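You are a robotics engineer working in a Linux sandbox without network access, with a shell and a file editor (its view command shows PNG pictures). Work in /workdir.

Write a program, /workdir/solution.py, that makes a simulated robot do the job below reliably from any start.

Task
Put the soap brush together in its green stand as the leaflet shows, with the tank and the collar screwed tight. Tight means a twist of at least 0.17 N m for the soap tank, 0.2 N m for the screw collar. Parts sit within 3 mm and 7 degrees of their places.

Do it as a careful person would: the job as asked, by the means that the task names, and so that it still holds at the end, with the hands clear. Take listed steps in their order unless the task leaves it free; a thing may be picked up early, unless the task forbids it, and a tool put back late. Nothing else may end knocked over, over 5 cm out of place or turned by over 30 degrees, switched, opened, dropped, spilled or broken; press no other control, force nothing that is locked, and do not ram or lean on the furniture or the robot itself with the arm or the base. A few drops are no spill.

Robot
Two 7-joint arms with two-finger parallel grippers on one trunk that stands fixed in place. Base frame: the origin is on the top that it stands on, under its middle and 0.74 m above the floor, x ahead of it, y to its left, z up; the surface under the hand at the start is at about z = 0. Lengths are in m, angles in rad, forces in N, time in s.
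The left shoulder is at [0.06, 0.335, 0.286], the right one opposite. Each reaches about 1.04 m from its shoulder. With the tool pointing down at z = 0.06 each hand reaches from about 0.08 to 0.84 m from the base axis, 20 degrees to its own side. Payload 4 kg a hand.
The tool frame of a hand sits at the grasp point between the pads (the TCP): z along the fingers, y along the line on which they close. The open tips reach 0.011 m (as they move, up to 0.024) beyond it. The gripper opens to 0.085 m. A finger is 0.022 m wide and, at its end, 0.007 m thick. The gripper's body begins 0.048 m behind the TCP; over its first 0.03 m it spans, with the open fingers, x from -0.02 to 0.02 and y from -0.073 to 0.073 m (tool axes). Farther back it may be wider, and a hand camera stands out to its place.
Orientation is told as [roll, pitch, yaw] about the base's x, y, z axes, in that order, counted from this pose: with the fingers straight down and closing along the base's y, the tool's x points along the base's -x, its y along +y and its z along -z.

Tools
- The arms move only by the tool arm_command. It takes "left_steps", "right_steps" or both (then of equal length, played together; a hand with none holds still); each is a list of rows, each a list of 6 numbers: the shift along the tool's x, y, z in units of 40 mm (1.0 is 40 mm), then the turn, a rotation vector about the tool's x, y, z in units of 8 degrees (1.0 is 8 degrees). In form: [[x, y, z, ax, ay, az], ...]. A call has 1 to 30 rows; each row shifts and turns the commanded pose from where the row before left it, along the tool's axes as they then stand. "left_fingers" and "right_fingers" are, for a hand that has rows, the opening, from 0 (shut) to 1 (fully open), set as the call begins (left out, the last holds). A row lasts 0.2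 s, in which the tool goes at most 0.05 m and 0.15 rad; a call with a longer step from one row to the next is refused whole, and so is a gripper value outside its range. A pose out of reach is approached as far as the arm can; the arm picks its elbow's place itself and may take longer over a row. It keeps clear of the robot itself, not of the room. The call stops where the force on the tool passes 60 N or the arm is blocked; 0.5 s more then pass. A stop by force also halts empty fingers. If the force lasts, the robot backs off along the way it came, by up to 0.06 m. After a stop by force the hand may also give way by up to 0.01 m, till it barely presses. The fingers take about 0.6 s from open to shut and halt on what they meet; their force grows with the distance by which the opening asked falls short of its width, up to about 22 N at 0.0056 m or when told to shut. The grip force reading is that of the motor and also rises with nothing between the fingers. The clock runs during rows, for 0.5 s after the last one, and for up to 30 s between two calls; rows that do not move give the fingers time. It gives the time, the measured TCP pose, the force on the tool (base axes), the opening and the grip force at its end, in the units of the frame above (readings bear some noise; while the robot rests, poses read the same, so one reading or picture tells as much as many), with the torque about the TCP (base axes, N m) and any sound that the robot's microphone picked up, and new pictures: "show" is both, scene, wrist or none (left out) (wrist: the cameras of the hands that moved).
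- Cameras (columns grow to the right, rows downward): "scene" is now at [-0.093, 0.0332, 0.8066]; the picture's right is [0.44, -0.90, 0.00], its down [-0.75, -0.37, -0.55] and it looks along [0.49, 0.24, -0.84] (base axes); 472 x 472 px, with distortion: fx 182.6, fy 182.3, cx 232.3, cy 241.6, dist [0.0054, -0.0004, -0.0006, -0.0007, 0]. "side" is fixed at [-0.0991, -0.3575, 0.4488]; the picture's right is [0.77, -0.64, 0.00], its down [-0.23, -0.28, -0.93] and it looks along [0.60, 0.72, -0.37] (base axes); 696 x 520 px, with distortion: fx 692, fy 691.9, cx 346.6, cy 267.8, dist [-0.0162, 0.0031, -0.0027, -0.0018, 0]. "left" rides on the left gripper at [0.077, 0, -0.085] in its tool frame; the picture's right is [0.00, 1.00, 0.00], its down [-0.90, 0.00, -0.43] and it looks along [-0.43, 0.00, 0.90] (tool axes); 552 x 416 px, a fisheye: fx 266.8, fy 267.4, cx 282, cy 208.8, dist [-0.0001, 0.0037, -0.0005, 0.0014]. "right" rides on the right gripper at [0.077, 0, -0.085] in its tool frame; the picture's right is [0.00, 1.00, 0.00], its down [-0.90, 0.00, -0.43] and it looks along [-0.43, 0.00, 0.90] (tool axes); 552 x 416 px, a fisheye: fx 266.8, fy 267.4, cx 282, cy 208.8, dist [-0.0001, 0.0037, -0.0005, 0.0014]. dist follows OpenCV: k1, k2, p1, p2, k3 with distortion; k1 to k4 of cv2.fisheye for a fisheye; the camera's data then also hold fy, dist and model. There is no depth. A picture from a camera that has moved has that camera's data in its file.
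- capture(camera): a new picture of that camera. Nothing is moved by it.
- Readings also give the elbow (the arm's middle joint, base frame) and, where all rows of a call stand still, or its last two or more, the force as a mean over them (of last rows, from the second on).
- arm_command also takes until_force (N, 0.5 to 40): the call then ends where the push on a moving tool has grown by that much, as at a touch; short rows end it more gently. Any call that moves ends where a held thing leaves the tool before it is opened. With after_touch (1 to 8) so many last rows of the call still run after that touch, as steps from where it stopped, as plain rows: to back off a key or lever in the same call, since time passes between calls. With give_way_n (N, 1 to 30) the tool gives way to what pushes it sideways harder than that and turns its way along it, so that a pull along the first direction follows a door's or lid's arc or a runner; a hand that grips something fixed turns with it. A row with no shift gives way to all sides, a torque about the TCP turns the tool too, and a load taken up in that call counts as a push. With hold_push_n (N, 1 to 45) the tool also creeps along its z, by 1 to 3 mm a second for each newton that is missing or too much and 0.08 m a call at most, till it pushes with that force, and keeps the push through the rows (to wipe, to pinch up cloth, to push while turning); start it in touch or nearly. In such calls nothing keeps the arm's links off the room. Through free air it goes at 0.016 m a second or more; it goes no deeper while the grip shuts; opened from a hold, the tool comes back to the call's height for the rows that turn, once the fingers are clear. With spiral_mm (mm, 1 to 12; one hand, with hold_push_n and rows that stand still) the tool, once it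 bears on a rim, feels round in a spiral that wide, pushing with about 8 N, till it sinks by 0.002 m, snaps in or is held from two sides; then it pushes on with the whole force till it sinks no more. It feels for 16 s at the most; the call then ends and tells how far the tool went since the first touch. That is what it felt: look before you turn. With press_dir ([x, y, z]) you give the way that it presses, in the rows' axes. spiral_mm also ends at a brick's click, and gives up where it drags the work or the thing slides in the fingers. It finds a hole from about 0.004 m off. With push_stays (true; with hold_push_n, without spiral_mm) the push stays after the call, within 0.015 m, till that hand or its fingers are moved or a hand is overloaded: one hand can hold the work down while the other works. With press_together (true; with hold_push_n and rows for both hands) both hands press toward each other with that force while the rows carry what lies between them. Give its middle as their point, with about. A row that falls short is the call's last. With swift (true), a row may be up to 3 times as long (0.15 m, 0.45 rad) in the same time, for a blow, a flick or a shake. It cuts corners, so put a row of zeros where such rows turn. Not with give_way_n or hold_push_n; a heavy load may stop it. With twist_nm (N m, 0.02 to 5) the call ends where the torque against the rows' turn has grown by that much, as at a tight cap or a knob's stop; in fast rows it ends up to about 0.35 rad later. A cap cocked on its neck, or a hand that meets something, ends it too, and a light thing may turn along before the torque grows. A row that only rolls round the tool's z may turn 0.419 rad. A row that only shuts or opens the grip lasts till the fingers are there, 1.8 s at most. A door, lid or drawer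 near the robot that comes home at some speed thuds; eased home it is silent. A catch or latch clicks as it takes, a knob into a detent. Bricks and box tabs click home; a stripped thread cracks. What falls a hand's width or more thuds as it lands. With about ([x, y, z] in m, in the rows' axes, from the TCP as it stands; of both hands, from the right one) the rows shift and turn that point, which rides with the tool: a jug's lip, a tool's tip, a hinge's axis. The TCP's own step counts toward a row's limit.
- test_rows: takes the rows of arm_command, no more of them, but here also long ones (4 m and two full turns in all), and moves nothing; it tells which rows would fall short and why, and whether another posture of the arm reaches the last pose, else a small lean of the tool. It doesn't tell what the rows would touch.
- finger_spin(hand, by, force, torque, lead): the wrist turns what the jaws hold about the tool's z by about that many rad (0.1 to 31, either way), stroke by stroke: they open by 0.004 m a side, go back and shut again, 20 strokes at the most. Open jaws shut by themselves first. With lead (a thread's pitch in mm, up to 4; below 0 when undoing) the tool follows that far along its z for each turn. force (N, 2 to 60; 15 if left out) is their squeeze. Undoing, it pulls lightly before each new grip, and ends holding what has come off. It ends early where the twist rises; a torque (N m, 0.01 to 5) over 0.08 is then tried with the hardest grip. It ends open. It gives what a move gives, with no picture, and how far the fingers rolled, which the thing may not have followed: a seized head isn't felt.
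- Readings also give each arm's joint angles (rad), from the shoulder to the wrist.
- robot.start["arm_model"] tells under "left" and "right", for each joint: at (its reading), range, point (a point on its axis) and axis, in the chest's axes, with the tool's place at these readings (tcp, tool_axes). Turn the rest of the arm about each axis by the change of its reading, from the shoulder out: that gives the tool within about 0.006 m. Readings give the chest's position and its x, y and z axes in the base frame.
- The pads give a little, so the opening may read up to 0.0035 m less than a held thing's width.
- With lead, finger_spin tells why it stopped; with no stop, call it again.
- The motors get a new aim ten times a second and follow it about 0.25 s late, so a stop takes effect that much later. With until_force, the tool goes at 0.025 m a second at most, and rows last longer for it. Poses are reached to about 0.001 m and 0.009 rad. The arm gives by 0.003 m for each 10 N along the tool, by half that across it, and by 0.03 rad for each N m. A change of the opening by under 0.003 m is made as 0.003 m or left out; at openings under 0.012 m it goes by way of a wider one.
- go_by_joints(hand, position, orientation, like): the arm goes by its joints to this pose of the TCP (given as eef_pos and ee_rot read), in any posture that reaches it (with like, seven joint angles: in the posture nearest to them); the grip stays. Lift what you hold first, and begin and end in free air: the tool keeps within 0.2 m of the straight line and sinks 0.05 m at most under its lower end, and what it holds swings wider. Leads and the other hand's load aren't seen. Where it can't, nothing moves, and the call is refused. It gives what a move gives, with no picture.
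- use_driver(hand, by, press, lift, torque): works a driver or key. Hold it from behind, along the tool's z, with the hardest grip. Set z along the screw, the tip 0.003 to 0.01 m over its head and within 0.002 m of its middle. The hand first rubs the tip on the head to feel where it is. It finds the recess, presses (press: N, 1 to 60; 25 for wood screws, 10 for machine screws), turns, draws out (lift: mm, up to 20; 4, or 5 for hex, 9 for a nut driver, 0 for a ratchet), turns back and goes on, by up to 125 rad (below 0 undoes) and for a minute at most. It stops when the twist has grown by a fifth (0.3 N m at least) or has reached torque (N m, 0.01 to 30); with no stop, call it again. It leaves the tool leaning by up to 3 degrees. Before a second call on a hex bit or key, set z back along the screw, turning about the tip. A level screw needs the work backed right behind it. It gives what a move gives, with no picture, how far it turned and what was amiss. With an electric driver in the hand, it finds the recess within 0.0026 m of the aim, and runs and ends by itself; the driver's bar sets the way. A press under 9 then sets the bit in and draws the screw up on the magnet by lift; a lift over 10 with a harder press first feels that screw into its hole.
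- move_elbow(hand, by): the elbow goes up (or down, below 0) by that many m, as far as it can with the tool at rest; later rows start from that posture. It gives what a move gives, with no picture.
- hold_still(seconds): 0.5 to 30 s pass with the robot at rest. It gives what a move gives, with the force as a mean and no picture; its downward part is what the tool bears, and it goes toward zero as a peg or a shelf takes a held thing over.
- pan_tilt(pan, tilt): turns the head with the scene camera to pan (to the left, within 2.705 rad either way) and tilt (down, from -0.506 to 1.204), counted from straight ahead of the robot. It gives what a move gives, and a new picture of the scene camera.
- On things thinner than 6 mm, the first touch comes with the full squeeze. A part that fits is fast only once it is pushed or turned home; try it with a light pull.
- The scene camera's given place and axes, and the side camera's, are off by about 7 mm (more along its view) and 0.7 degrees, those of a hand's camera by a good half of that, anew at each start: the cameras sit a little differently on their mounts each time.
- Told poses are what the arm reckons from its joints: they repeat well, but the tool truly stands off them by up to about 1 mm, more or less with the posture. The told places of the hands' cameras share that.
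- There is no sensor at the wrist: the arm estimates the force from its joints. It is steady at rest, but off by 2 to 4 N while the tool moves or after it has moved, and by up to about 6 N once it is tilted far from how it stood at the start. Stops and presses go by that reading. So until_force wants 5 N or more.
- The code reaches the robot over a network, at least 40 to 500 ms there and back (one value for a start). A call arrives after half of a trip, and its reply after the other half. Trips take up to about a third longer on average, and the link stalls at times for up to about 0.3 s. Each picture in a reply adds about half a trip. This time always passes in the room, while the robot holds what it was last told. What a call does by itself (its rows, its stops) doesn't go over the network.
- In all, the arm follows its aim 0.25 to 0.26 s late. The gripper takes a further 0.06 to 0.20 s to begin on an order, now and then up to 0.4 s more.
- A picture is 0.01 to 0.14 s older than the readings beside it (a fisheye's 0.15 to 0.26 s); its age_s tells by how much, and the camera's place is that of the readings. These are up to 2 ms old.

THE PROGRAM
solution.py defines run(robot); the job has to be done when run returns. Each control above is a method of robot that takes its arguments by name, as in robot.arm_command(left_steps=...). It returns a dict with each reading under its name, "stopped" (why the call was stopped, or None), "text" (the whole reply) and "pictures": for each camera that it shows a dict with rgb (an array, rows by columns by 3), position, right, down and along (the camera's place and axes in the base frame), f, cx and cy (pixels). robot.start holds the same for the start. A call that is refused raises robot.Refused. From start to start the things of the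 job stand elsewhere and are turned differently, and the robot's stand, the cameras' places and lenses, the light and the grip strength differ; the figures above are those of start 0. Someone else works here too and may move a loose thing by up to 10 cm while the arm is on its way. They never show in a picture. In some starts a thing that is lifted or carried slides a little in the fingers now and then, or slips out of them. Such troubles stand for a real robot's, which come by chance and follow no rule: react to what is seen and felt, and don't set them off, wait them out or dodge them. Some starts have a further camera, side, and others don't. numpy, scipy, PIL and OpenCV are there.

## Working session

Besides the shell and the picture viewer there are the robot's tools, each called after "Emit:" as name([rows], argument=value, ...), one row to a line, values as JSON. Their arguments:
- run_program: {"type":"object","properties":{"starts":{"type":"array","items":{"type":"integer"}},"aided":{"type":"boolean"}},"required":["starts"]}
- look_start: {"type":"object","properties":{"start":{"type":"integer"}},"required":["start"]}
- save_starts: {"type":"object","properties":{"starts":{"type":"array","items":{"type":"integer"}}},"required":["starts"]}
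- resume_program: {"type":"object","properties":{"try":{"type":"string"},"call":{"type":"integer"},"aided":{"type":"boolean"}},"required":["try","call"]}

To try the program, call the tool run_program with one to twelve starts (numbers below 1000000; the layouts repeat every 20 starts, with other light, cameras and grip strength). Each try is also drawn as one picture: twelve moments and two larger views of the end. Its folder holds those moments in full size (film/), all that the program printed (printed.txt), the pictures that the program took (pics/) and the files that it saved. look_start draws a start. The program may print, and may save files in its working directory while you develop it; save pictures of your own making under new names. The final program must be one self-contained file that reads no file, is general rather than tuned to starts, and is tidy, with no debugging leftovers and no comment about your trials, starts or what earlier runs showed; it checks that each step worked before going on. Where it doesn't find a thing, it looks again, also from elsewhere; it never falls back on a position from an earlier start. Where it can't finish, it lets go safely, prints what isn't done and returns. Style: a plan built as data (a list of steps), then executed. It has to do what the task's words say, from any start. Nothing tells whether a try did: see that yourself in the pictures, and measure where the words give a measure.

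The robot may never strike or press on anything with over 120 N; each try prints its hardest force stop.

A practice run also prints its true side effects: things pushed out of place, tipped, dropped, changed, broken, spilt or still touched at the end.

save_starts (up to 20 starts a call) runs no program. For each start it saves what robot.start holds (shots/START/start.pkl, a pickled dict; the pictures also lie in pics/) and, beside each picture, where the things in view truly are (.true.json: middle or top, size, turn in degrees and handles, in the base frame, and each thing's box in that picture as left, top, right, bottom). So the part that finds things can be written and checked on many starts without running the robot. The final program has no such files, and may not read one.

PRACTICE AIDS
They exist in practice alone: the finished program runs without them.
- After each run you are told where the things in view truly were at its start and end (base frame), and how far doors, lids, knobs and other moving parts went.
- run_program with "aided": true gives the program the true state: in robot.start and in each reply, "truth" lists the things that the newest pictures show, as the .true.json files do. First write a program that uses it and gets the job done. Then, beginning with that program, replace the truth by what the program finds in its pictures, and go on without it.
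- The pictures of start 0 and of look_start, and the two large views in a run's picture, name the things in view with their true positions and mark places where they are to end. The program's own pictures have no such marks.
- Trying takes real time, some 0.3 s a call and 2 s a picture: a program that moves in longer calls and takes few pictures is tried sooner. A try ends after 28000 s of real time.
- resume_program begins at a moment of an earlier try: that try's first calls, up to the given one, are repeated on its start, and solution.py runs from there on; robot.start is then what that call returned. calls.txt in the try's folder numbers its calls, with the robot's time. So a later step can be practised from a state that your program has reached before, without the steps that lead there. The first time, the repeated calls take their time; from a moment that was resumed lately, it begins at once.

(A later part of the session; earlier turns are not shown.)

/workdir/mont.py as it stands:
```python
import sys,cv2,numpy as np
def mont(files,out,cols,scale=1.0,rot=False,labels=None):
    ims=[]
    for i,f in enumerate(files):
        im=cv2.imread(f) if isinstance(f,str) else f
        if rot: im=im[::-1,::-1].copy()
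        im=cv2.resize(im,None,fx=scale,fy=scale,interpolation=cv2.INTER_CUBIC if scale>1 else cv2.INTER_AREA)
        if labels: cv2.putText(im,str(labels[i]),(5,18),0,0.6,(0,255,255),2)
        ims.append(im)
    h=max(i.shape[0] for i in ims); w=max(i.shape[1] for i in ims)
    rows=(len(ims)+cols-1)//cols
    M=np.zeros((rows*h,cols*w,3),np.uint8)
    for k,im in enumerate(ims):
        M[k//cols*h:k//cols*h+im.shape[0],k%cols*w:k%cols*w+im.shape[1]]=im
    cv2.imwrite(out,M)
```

View /workdir/v/a.png

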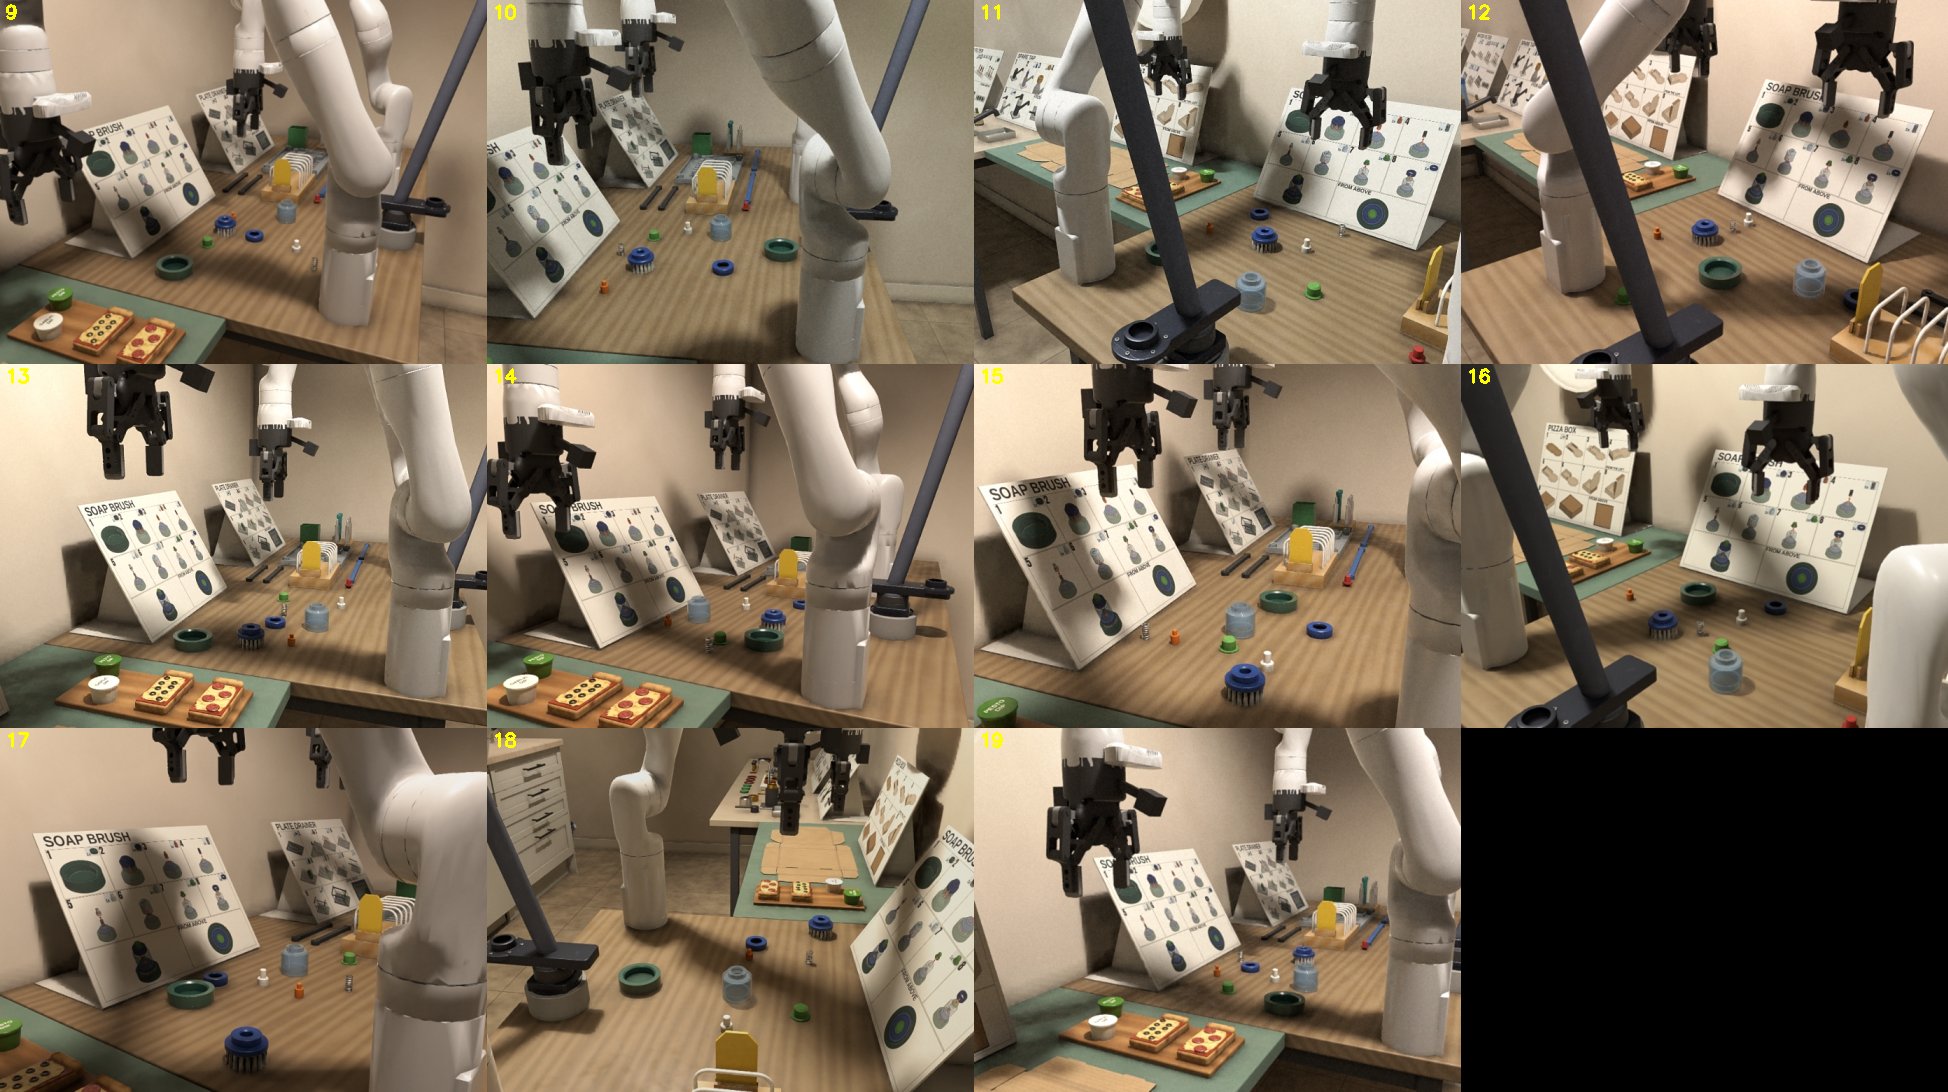

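View /workdir/v/b.png

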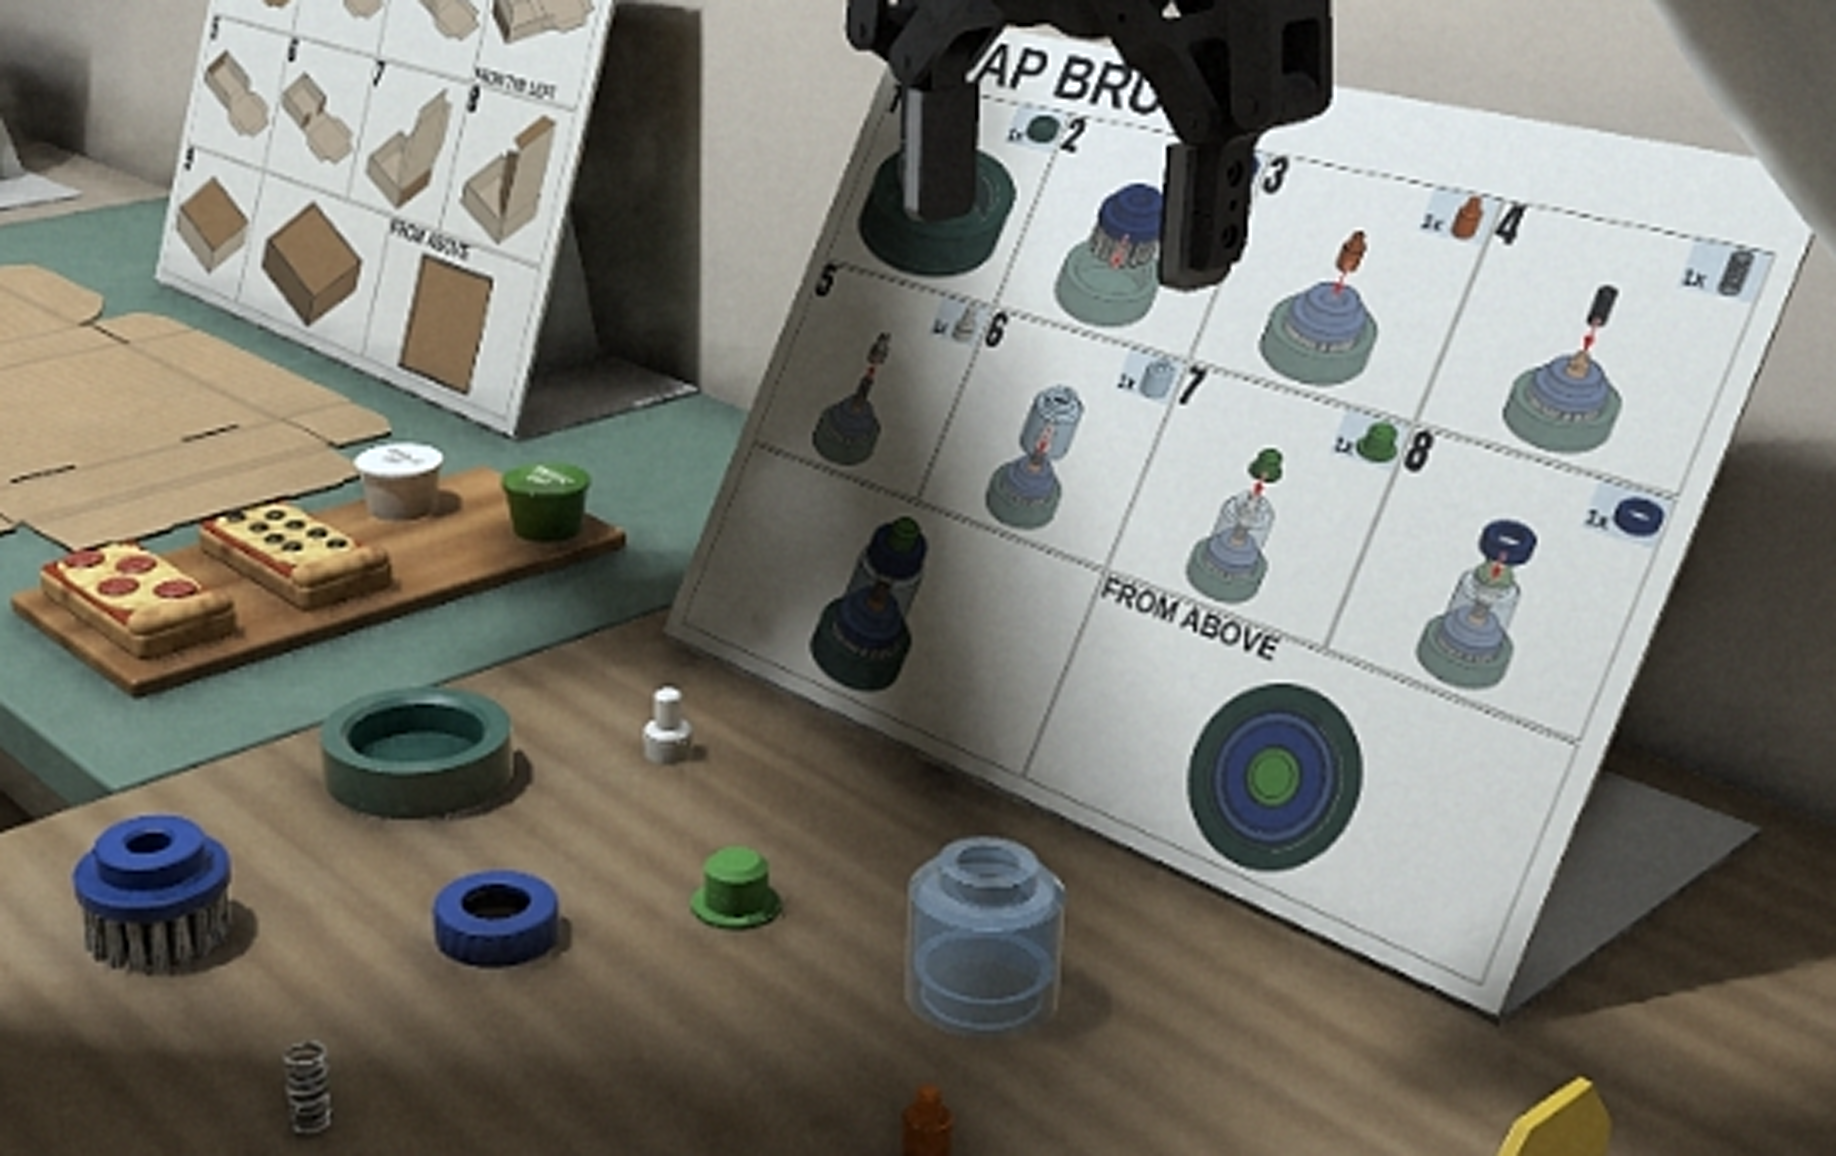

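```bash
cd /workdir; mkdir -p dev; cat > dev/base.py <<'E'
import math, json, pickle
import numpy as np, cv2
from scipy.spatial.transform import Rotation as Rot

R0 = np.diag([-1.0, 1.0, -1.0])
CAM_P = np.array([0.077, 0, -0.085])
def rpy2R(r): return Rot.from_euler('xyz', r).as_matrix() @ R0
def R2rpy(R): return Rot.from_matrix(R @ R0).as_euler('xyz')
def ori(yaw=0., pitch=0., roll=0.): return rpy2R([roll, pitch, yaw])

class Rig:
    def __init__(s, robot):
        s.r = robot; s.last = robot.start; s.log = []
    def pose(s, h):
        return np.array(s.last[h + '_eef_pos'], float), rpy2R(s.last[h + '_ee_rot'])
    def rows(s, p0, Ra, p1, Rb, step=0.04, turn=0.13):
        rv = Rot.from_matrix(Ra.T @ Rb).as_rotvec()
        n = max(1, math.ceil(np.linalg.norm(p1 - p0) / step), math.ceil(np.linalg.norm(rv) / turn))
        out = []; R = Ra; dR = Rot.from_rotvec(rv / n).as_matrix()
        for i in range(n):
            out.append([*(R.T @ (p1 - p0) / n / 0.04), *(rv / n / math.radians(8))])
            R = R @ dR
        return [[float(x) for x in r] for r in out]
    def cmd(s, h, rows, **k):
        if 'fingers' in k: k[h + '_fingers'] = k.pop('fingers')
        s.last = s.r.arm_command(**{h + '_steps': rows}, **k)
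        if s.last['stopped']: print('STOPPED', s.last['stopped'])
        return s.last
    def move(s, h, p, R=None, step=0.04, **k):
        p0, Ra = s.pose(h)
        if R is None: R = Ra
        rows = s.rows(p0, Ra, np.array(p, float), R, step)
        while len(rows) > 30:
            kk = dict(k); kk.pop('show', None)
            s.cmd(h, rows[:30], **kk); rows = rows[30:]
        o = s.cmd(h, rows, **k)
        q, Rq = s.pose(h)
        print('move', h, np.round(p, 4), 'err', np.round((q - p) * 1000, 1), np.round(Rot.from_matrix(Rq @ R.T).as_rotvec(), 3), 'F', o[h + '_wrist_force'], 'T', o[h + '_torque'], 'w', o[h + '_width'], 't', o['time_s'])
        return o
def truth(o):
    t = o['truth']
    if isinstance(t, dict): t = t.get('things', t)
    return {x['name']: x for x in t}
E
cat > dev/e1.py <<'E'
def run(robot):
    g = Rig(robot)
    print(type(robot.start['truth']), robot.start['truth'])
    print([a for a in dir(robot) if not a.startswith('_')])
    T = truth(robot.start)
    g.move('left', [0.35, 0.56, 0.33], ori())
    # leaflet
    for y in (0.30, 0.195, 0.09):
        for cam in ([0.40, y, 0.17], [0.47, y, 0.27]):
            R = ori(0, -0.35)
            p = np.array(cam) - R @ CAM_P
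            o = g.move('right', p, R, show='wrist')
    print(o['text'])
    g.move('right', [0.35, 0.1, 0.25], ori())
E
cat dev/base.py dev/e1.py > solution.py
```

```text
(no output)
```

Emit:
run_program(starts=[0], aided=true)

```text
start 0: the program ran to its end; ended at 17 s after 8 calls; force stops 0; side effects: none; picture: runs/002_start0/film.png
truly, at the start (base frame, m): brush stand middle [0.35, 0.363, 0.011], turned 145.0 degrees; bristle head middle [0.213, 0.323, 0.019], turned 25.0 degrees; soap valve middle [0.331, 0.054, 0.013], turned -149.0 degrees; pump spring middle [0.197, 0.191, 0.013], turned 69.0 degrees; pump piston middle [0.44, 0.313, 0.014], turned -111.0 degrees; pump button middle [0.383, 0.204, 0.01], turned 48.0 degrees; soap tank middle [0.409, 0.106, 0.026], turned -127.0 degrees; screw collar middle [0.305, 0.244, 0.007], turned -36.0 degrees; caddy divider middle [0.328, -0.143, 0.081], turned 0.0 degrees; salami slice middle [0.329, 0.56, 0.021], turned -90.0 degrees; olive slice middle [0.411, 0.56, 0.021], turned -90.0 degrees; plate hoop middle [0.328, -0.173, 0.052], turned -90.0 degrees; serving board middle [0.429, 0.56, 0.005], turned -90.0 degrees; leaflet middle [0.612, 0.195, 0.133], turned -88.0 degrees; pesto dip middle [0.534, 0.525, 0.024], turned -90.0 degrees; garlic dip middle [0.494, 0.595, 0.024], turned -90.0 degrees
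truly, at the end (base frame, m): brush stand middle [0.35, 0.363, 0.011], turned 145.0 degrees; bristle head middle [0.213, 0.323, 0.019], turned 25.0 degrees; soap valve middle [0.331, 0.054, 0.013], turned -149.0 degrees; pump spring middle [0.197, 0.191, 0.013], turned 69.0 degrees; pump piston middle [0.44, 0.313, 0.014], turned -111.0 degrees; pump button middle [0.383, 0.204, 0.01], turned 48.0 degrees; soap tank middle [0.409, 0.106, 0.026], turned -127.0 degrees; screw collar middle [0.305, 0.244, 0.007], turned -36.0 degrees; caddy divider middle [0.328, -0.143, 0.081], turned 0.0 degrees; salami slice middle [0.329, 0.56, 0.021], turned -90.0 degrees; olive slice middle [0.411, 0.56, 0.021], turned -90.0 degrees; leaflet middle [0.612, 0.195, 0.133], turned -88.0 degrees; plate hoop middle [0.328, -0.173, 0.052], turned -90.0 degrees; serving board middle [0.429, 0.56, 0.005], turned -90.0 degrees; garlic dip middle [0.494, 0.595, 0.024], turned -90.0 degrees; plate hoop middle [0.328, -0.203, 0.052], turned -90.0 degrees
, 'yaw': -90.0, 'tilt': 0, 'foot_top_z': [0.004, 0.099]}, {'name': 'serving board', 'centre': [0.429, 0.56, 0.005], 'size': [0.124, 0.27, 0.01], 'yaw': -90.0, 'tilt': 0, 'foot_top_z': [0.0, 0.01]}, {'name': 'leaflet', 'centre': [0.612, 0.195, 0.133], 'size': [0.42, 0.193, 0.265], 'yaw': -88.0, 'tilt': 0, 'foot_top_z': [0.0, 0.265]}, {'name': 'pesto dip', 'centre': [0.534, 0.525, 0.024], 'size': [0.044, 0.044, 0.027], 'yaw': -90.0, 'tilt': 0, 'foot_top_z': [0.01, 0.037]}, {'name': 'garlic dip', 'centre': [0.494, 0.595, 0.024], 'size': [0.044, 0.044, 0.027], 'yaw': -90.0, 'tilt': 0, 'foot_top_z': [0.01, 0.037]}]
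['Refused', 'start']
move left [0.35 0.56 0.33] err [ 0.4 -1.  -0.1] [0. 0. 0.] F [-0.3, -2.6, -1.4] T [0.34, -0.07, 0.06] w 0.0851 t 2.0
move right [0.5015 0.3    0.1166] err [-0.2 -0.3 -0.4] [-0.005  0.003  0.   ] F [-0.1, 1.1, -0.6] T [-0.26, -0.1, 0.11] w 0.0851 t 4.6
move right [0.5715 0.3    0.2166] err [-50.5  -1.8 -72. ] [ 0.005 -0.004  0.002] F [0.4, 0.3, -0.1] T [-0.11, 0.05, 0.0] w 0.0851 t 6.6
move right [0.5015 0.195  0.1166] err [ 0.7  1.  -0.2] [ 0.002  0.003 -0.005] F [0.2, -0.3, -0.7] T [0.05, -0.05, 0.2] w 0.0851 t 9.5
move right [0.5715 0.195  0.2166] err [-0.9  0.5  0. ] [-0.005 -0.001  0.003] F [0.4, 0.9, -0.9] T [-0.27, -0.05, 0.07] w 0.0851 t 11.4
move right [0.5015 0.09   0.1166] err [ 0.3  0.1 -0.8] [ 0.005 -0.001  0.006] F [1.6, 1.3, -0.7] T [-0.23, 0.2, -0.01] w 0.0851 t 13.4
move right [0.5715 0.09   0.2166] err [-0.5 -0.4  0.2] [ 0.002  0.001 -0.002] F [-0.2, 0.5, -1.8] T [-0.24, -0.14, 0.09] w 0.0851 t 15.0
time_s: 15.0
left_eef_pos: [0.3504, 0.5591, 0.33]
left_ee_rot: [0.0, 0.0, 0.0]
left_wrist_force: [-0.4, -2.2, -1.4]
left_torque: [0.27, -0.11, 0.06]
left_width: 0.0851
left_finger_force: 0.1
left_joint angles: [-0.197, 0.152, 0.562, 1.639, -0.082, 1.375, -2.372]
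left_elbow: [0.1249, 0.3491, 0.7012]
right_eef_pos: [0.571, 0.0896, 0.2168]
right_ee_rot: [0.002, -0.349, -0.003]
right_wrist_force: [-0.2, 0.5, -1.8]
right_torque: [-0.24, -0.14, 0.09]
right_width: 0.0851
right_finger_force: 0.0
right_joint angles: [0.885, 0.735, 0.173, 1.131, 0.145, 1.033, 2.309]
right_elbow: [0.2441, -0.115, 0.5968]
right joints allow a turn about the tool's z of: [5.934, -1.047]
chest position: [-0.0002, -0.0, 0.2858]
chest axes: [[1.0, 0.0, 0.0], [0.0, 1.0, 0.0], [0.0, 0.0, 1.0]]
head pan, tilt: [0.461, 0.988]
move right [0.35 0.1  0.25] err [-1.2  1.1 -0.2] [-0.    -0.005 -0.001] F [0.6, 1.4, -1.0] T [-0.23, -0.03, 0.04] w 0.0851 t 16.9
```

```bash
cd /workdir; ls runs/002_start0 runs/002_start0/pics; cat runs/002_start0/calls.txt | cut -c1-300; python3 -c "
from mont import *
import glob
fs=sorted(glob.glob('runs/002_start0/pics/*right.png'))
print(fs)
mont(fs[-6:],'v/a.png',3,1.2,rot=True)
"
```

```text
runs/002_start0:
calls.txt
film
film.png
pics
printed.txt
solution.py

runs/002_start0/pics:
000_left.json
000_left.png
000_right.json
000_right.png
000_scene.json
000_scene.png
000_side.json
000_side.png
002_right.json
002_right.png
003_right.json
003_right.png
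005_right.json
005_right.png
006_right.json
006_right.png
007_right.json
007_right.png
009_right.json
009_right.png
1 2.0 s arm_command
2 4.6 s arm_command
3 6.6 s arm_command
4 9.5 s arm_command
5 11.4 s arm_command
6 13.4 s arm_command
7 15.0 s arm_command
8 16.9 s arm_command
['runs/002_start0/pics/000_right.png', 'runs/002_start0/pics/002_right.png', 'runs/002_start0/pics/003_right.png', 'runs/002_start0/pics/005_right.png', 'runs/002_start0/pics/006_right.png', 'runs/002_start0/pics/007_right.png', 'runs/002_start0/pics/009_right.png']
```

View /workdir/v/a.png

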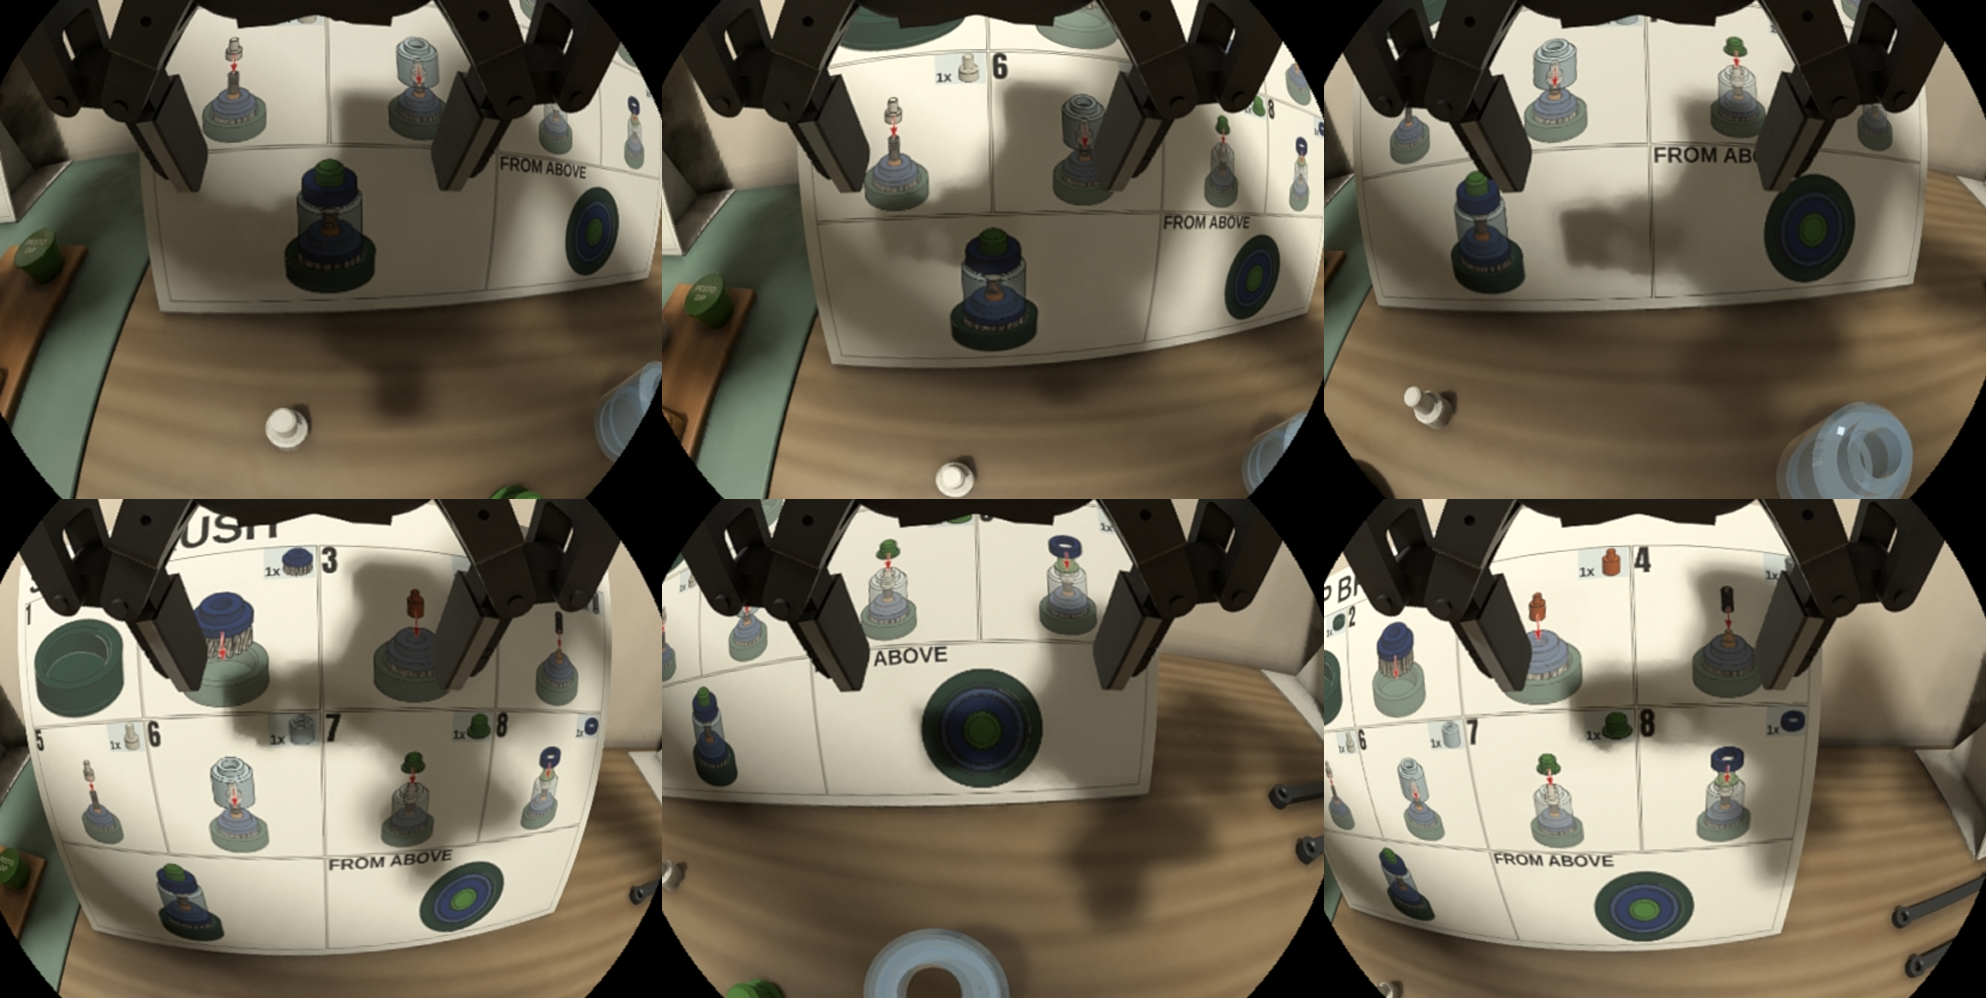

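```bash
cd /workdir; python3 -c "
from mont import *
def c(n,x,y,w=110,h=130):
    im=cv2.imread(f'runs/002_start0/pics/{n}_right.png')[::-1,::-1]
    im=im[max(0,y-h//2):max(0,y-h//2)+h,x-w//2:x+w//2].astype(float)
    im=(255*(im/255)**0.6).astype(np.uint8)
    return im
mont([c('002',275,190),c('002',195,75),c('003',195,130),c('005',195,75),c('005',345,75),c('007',335,75),c('009',180,110),c('009',335,110),c('006',185,120),c('006',65,135)],'v/a.png',5,3.6)
"
cat > dev/e2.py <<'E'
def run(robot):
    g = Rig(robot)
    T = truth(robot.start)
    g.move('right', [0.35, -0.15, 0.3], ori())
    for n in ["brush stand","bristle head","screw collar","pump spring","pump piston","pump button","soap tank","soap valve"]:
        t = T[n]; c = np.array(t['centre'])
        h = 'left'
        top = t['foot_top_z'][1]
        g.move(h, [c[0], c[1], 0.11], ori())
        o = g.move(h, [c[0], c[1], top + 0.016], ori(), show='wrist')
        if n == 'brush stand': print(o['truth'])
        g.move(h, [c[0], c[1], 0.11], ori())
        o = g.move(h, [c[0]+0.07, c[1], max(0.05, top + 0.016)], ori(), show='wrist') if n not in ('pump piston',) else None
        g.move(h, [c[0], c[1], 0.11], ori())
E
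cat dev/base.py dev/e2.py > solution.py
```

```text
(no output)
```

View /workdir/v/a.png

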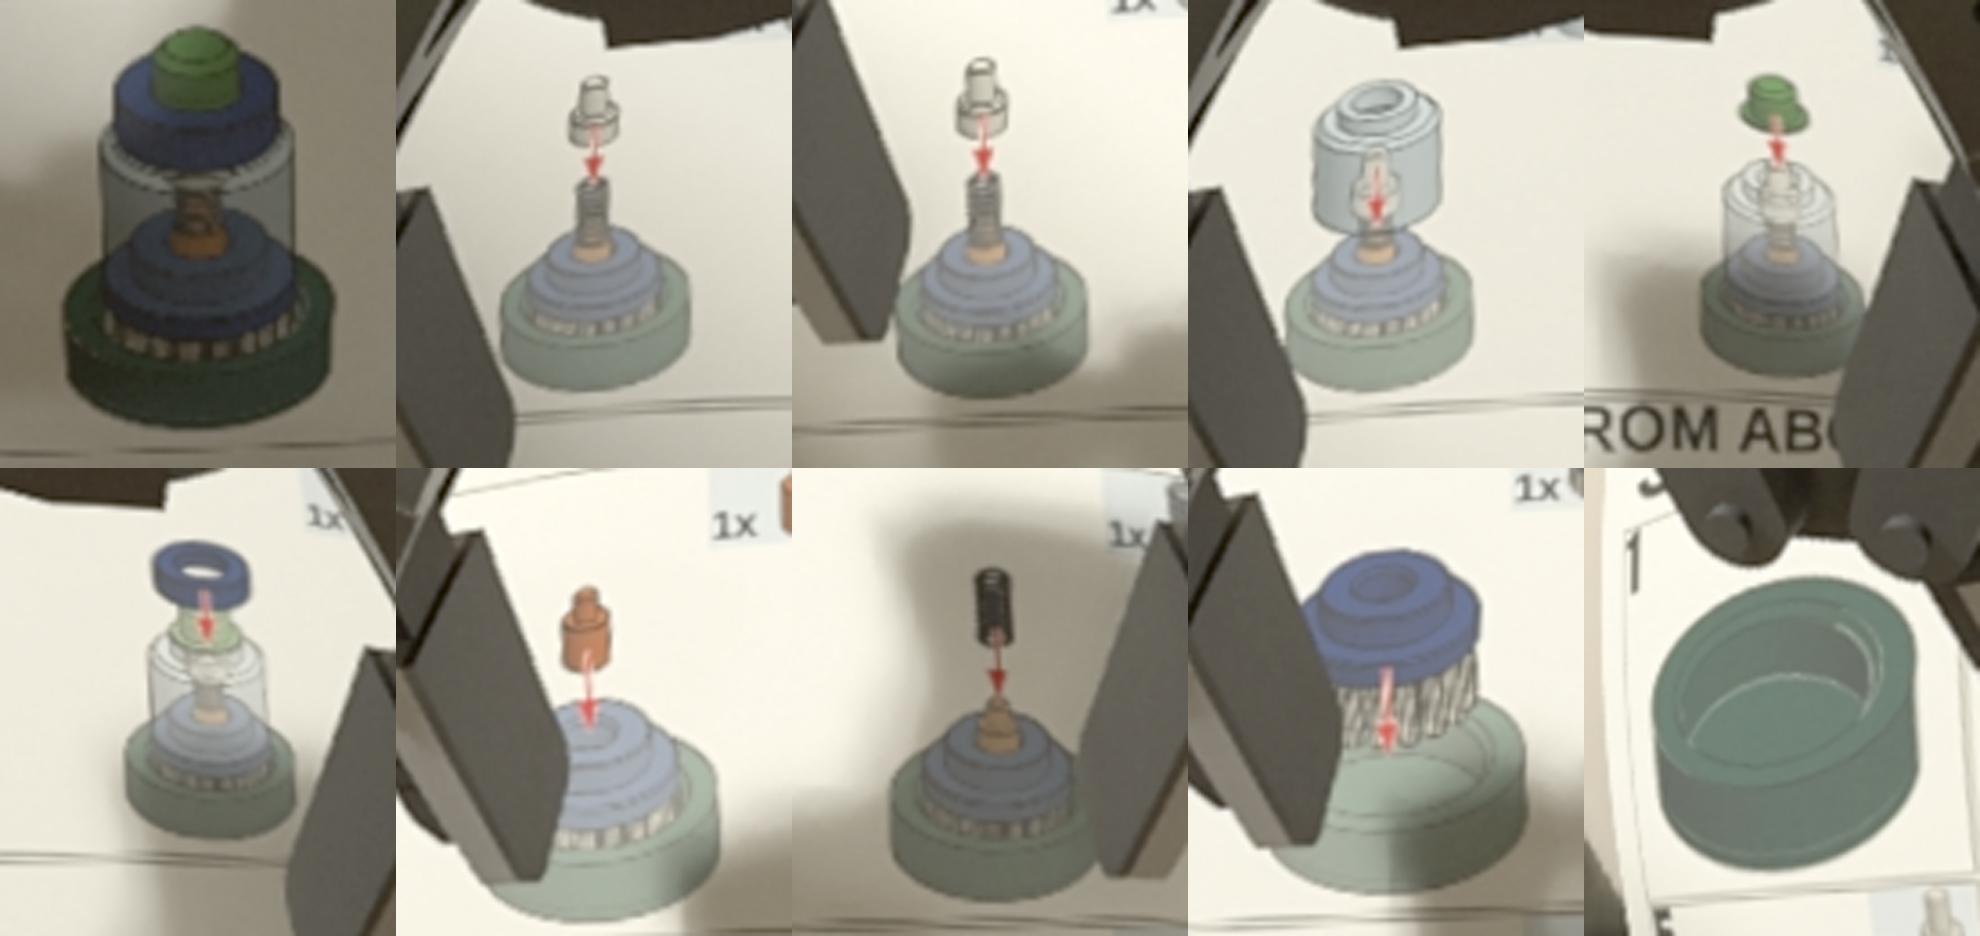

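Emit:
run_program(starts=[0], aided=true)

```text
start 0: the program ran to its end; ended at 54 s after 40 calls; force stops 0; side effects: none; picture: runs/003_start0/film.png
truly, at the start (base frame, m): brush stand middle [0.35, 0.363, 0.011], turned 145.0 degrees; bristle head middle [0.213, 0.323, 0.019], turned 25.0 degrees; soap valve middle [0.331, 0.054, 0.013], turned -149.0 degrees; pump spring middle [0.197, 0.191, 0.013], turned 69.0 degrees; pump piston middle [0.44, 0.313, 0.014], turned -111.0 degrees; pump button middle [0.383, 0.204, 0.01], turned 48.0 degrees; soap tank middle [0.409, 0.106, 0.026], turned -127.0 degrees; screw collar middle [0.305, 0.244, 0.007], turned -36.0 degrees; caddy divider middle [0.328, -0.143, 0.081], turned 0.0 degrees; salami slice middle [0.329, 0.56, 0.021], turned -90.0 degrees; olive slice middle [0.411, 0.56, 0.021], turned -90.0 degrees; plate hoop middle [0.328, -0.173, 0.052], turned -90.0 degrees; serving board middle [0.429, 0.56, 0.005], turned -90.0 degrees; leaflet middle [0.612, 0.195, 0.133], turned -88.0 degrees; pesto dip middle [0.534, 0.525, 0.024], turned -90.0 degrees; garlic dip middle [0.494, 0.595, 0.024], turned -90.0 degrees
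truly, at the end (base frame, m): brush stand middle [0.35, 0.363, 0.011], turned 145.0 degrees; bristle head middle [0.213, 0.323, 0.019], turned 25.0 degrees; soap valve middle [0.331, 0.054, 0.013], turned -149.0 degrees; pump spring middle [0.197, 0.191, 0.013], turned 69.0 degrees; pump piston middle [0.44, 0.313, 0.014], turned -111.0 degrees; pump button middle [0.383, 0.204, 0.01], turned 48.0 degrees; soap tank middle [0.357, 0.147, 0.026], turned -123.0 degrees; screw collar middle [0.305, 0.244, 0.007], turned -36.0 degrees; caddy divider middle [0.328, -0.143, 0.081], turned 0.0 degrees; plate hoop middle [0.328, -0.173, 0.052], turned -90.0 degrees; plate hoop middle [0.328, -0.203, 0.052], turned -90.0 degrees; plate hoop middle [0.328, -0.233, 0.052], turned -90.0 degrees; plate hoop middle [0.328, -0.263, 0.052], turned -90.0 degrees; drain bung middle [0.226, -0.17, 0.013], turned -90.0 degrees; plate hoop middle [0.328, -0.293, 0.052], turned -90.0 degrees; plate hoop middle [0.328, -0.323, 0.052], turned -90.0 degrees
ove left [0.44  0.313 0.11 ] err [ 0.1 -0.3  0.4] [-0.006 -0.002 -0.005] F [-1.3, -0.6, -0.9] T [0.01, -0.26, -0.03] w 0.0851 t 30.9
move left [0.44  0.313 0.044] err [-0.6  0.9  0.2] [0.004 0.    0.005] F [-0.4, -2.9, 0.5] T [0.39, -0.07, 0.01] w 0.0851 t 32.2
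move left [0.44  0.313 0.11 ] err [ 0.5 -1.   0.5] [ 0.    -0.004  0.004] F [-0.1, -1.4, -0.5] T [0.14, -0.06, -0.06] w 0.0851 t 33.4
move left [0.44  0.313 0.11 ] err [ 0.   0.1 -0.2] [ 0.001 -0.002 -0.005] F [0.1, -2.3, 0.0] T [0.3, -0.04, -0.09] w 0.0851 t 34.3
move left [0.383 0.204 0.11 ] err [0.  0.2 0.6] [ 0.     0.004 -0.003] F [-0.1, 0.7, -0.5] T [-0.08, 0.06, -0.03] w 0.0851 t 35.8
move left [0.383 0.204 0.036] err [ 0.3 -0.2 -0.3] [-0.002 -0.     0.005] F [-0.5, -0.4, 0.9] T [0.07, -0.11, -0.01] w 0.0851 t 36.9
move left [0.383 0.204 0.11 ] err [-0.1 -0.1 -0.1] [-0.002 -0.004 -0.005] F [-1.4, -0.2, -1.2] T [0.04, -0.18, -0.06] w 0.0851 t 38.1
move left [0.453 0.204 0.05 ] err [-0.8  0.8 -0.7] [0.002 0.009 0.004] F [-1.5, -1.7, -0.2] T [0.09, -0.21, 0.09] w 0.0851 t 39.4
move left [0.383 0.204 0.11 ] err [0.1 0.1 0.1] [-0.002 -0.005  0.005] F [-0.2, -0.8, -1.5] T [0.1, -0.03, -0.1] w 0.0851 t 40.8
move left [0.409 0.106 0.11 ] err [-0.2 -0.8  0.2] [ 0.005 -0.002 -0.005] F [-1.3, 1.1, -0.4] T [-0.24, -0.14, -0.02] w 0.0851 t 42.1
move left [0.409 0.106 0.068] err [ 0.4  1.  -1.1] [-0.002  0.007 -0.003] F [-0.9, -1.9, -0.2] T [0.15, -0.17, 0.04] w 0.0851 t 43.2
move left [0.409 0.106 0.11 ] err [-1.1 -0.8  0.9] [ 0.    -0.002  0.006] F [-0.6, -1.2, -1.1] T [0.13, -0.07, -0.05] w 0.0851 t 44.4
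move left [0.479 0.106 0.068] err [ 0.5  0.7 -0.1] [ 0.     0.002 -0.004] F [-0.1, -2.1, 2.1] T [0.21, 0.02, 0.01] w 0.0851 t 45.9
move left [0.409 0.106 0.11 ] err [-0.6 -0.6 -0.1] [-0.004 -0.003 -0.003] F [0.5, -0.5, -1.3] T [0.14, 0.05, -0.08] w 0.0851 t 47.3
move left [0.331 0.054 0.11 ] err [ 0.7  0.1 -0.6] [ 0.    -0.002  0.005] F [-0.8, -2.3, -0.6] T [0.35, -0.09, 0.0] w 0.0851 t 48.7
move left [0.331 0.054 0.041] err [ 0.   0.7 -0.1] [0.007 0.003 0.003] F [-0.7, -0.8, 0.8] T [-0.02, -0.11, 0.0] w 0.0851 t 49.9
move left [0.331 0.054 0.11 ] err [-0.4 -1.   1.1] [-0.005 -0.002 -0.004] F [-0.3, -0.1, -1.3] T [-0.1, -0.07, -0.05] w 0.0851 t 51.0
move left [0.401 0.054 0.05 ] err [ 0.3  1.3 -1.5] [ 0.     0.002 -0.003] F [0.3, -1.2, 0.3] T [0.07, 0.06, 0.01] w 0.0851 t 52.5
move left [0.331 0.054 0.11 ] err [-0.6 -1.1  0.7] [0.002 0.    0.004] F [0.2, -0.7, 0.0] T [0.08, -0.06, 0.04] w 0.0851 t 53.9
```

```bash
cd /workdir; python3 -c "
from mont import *
import glob
fs=sorted(glob.glob('runs/003_start0/pics/*left.png'))[1:]
print(fs)
mont(fs,'v/a.png',4,0.9,rot=True,labels=[f[-12:-9] for f in fs])
"
```

```text
['runs/003_start0/pics/003_left.png', 'runs/003_start0/pics/006_left.png', 'runs/003_start0/pics/010_left.png', 'runs/003_start0/pics/012_left.png', 'runs/003_start0/pics/016_left.png', 'runs/003_start0/pics/018_left.png', 'runs/003_start0/pics/022_left.png', 'runs/003_start0/pics/024_left.png', 'runs/003_start0/pics/028_left.png', 'runs/003_start0/pics/033_left.png', 'runs/003_start0/pics/035_left.png', 'runs/003_start0/pics/039_left.png', 'runs/003_start0/pics/042_left.png', 'runs/003_start0/pics/045_left.png', 'runs/003_start0/pics/048_left.png']
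```

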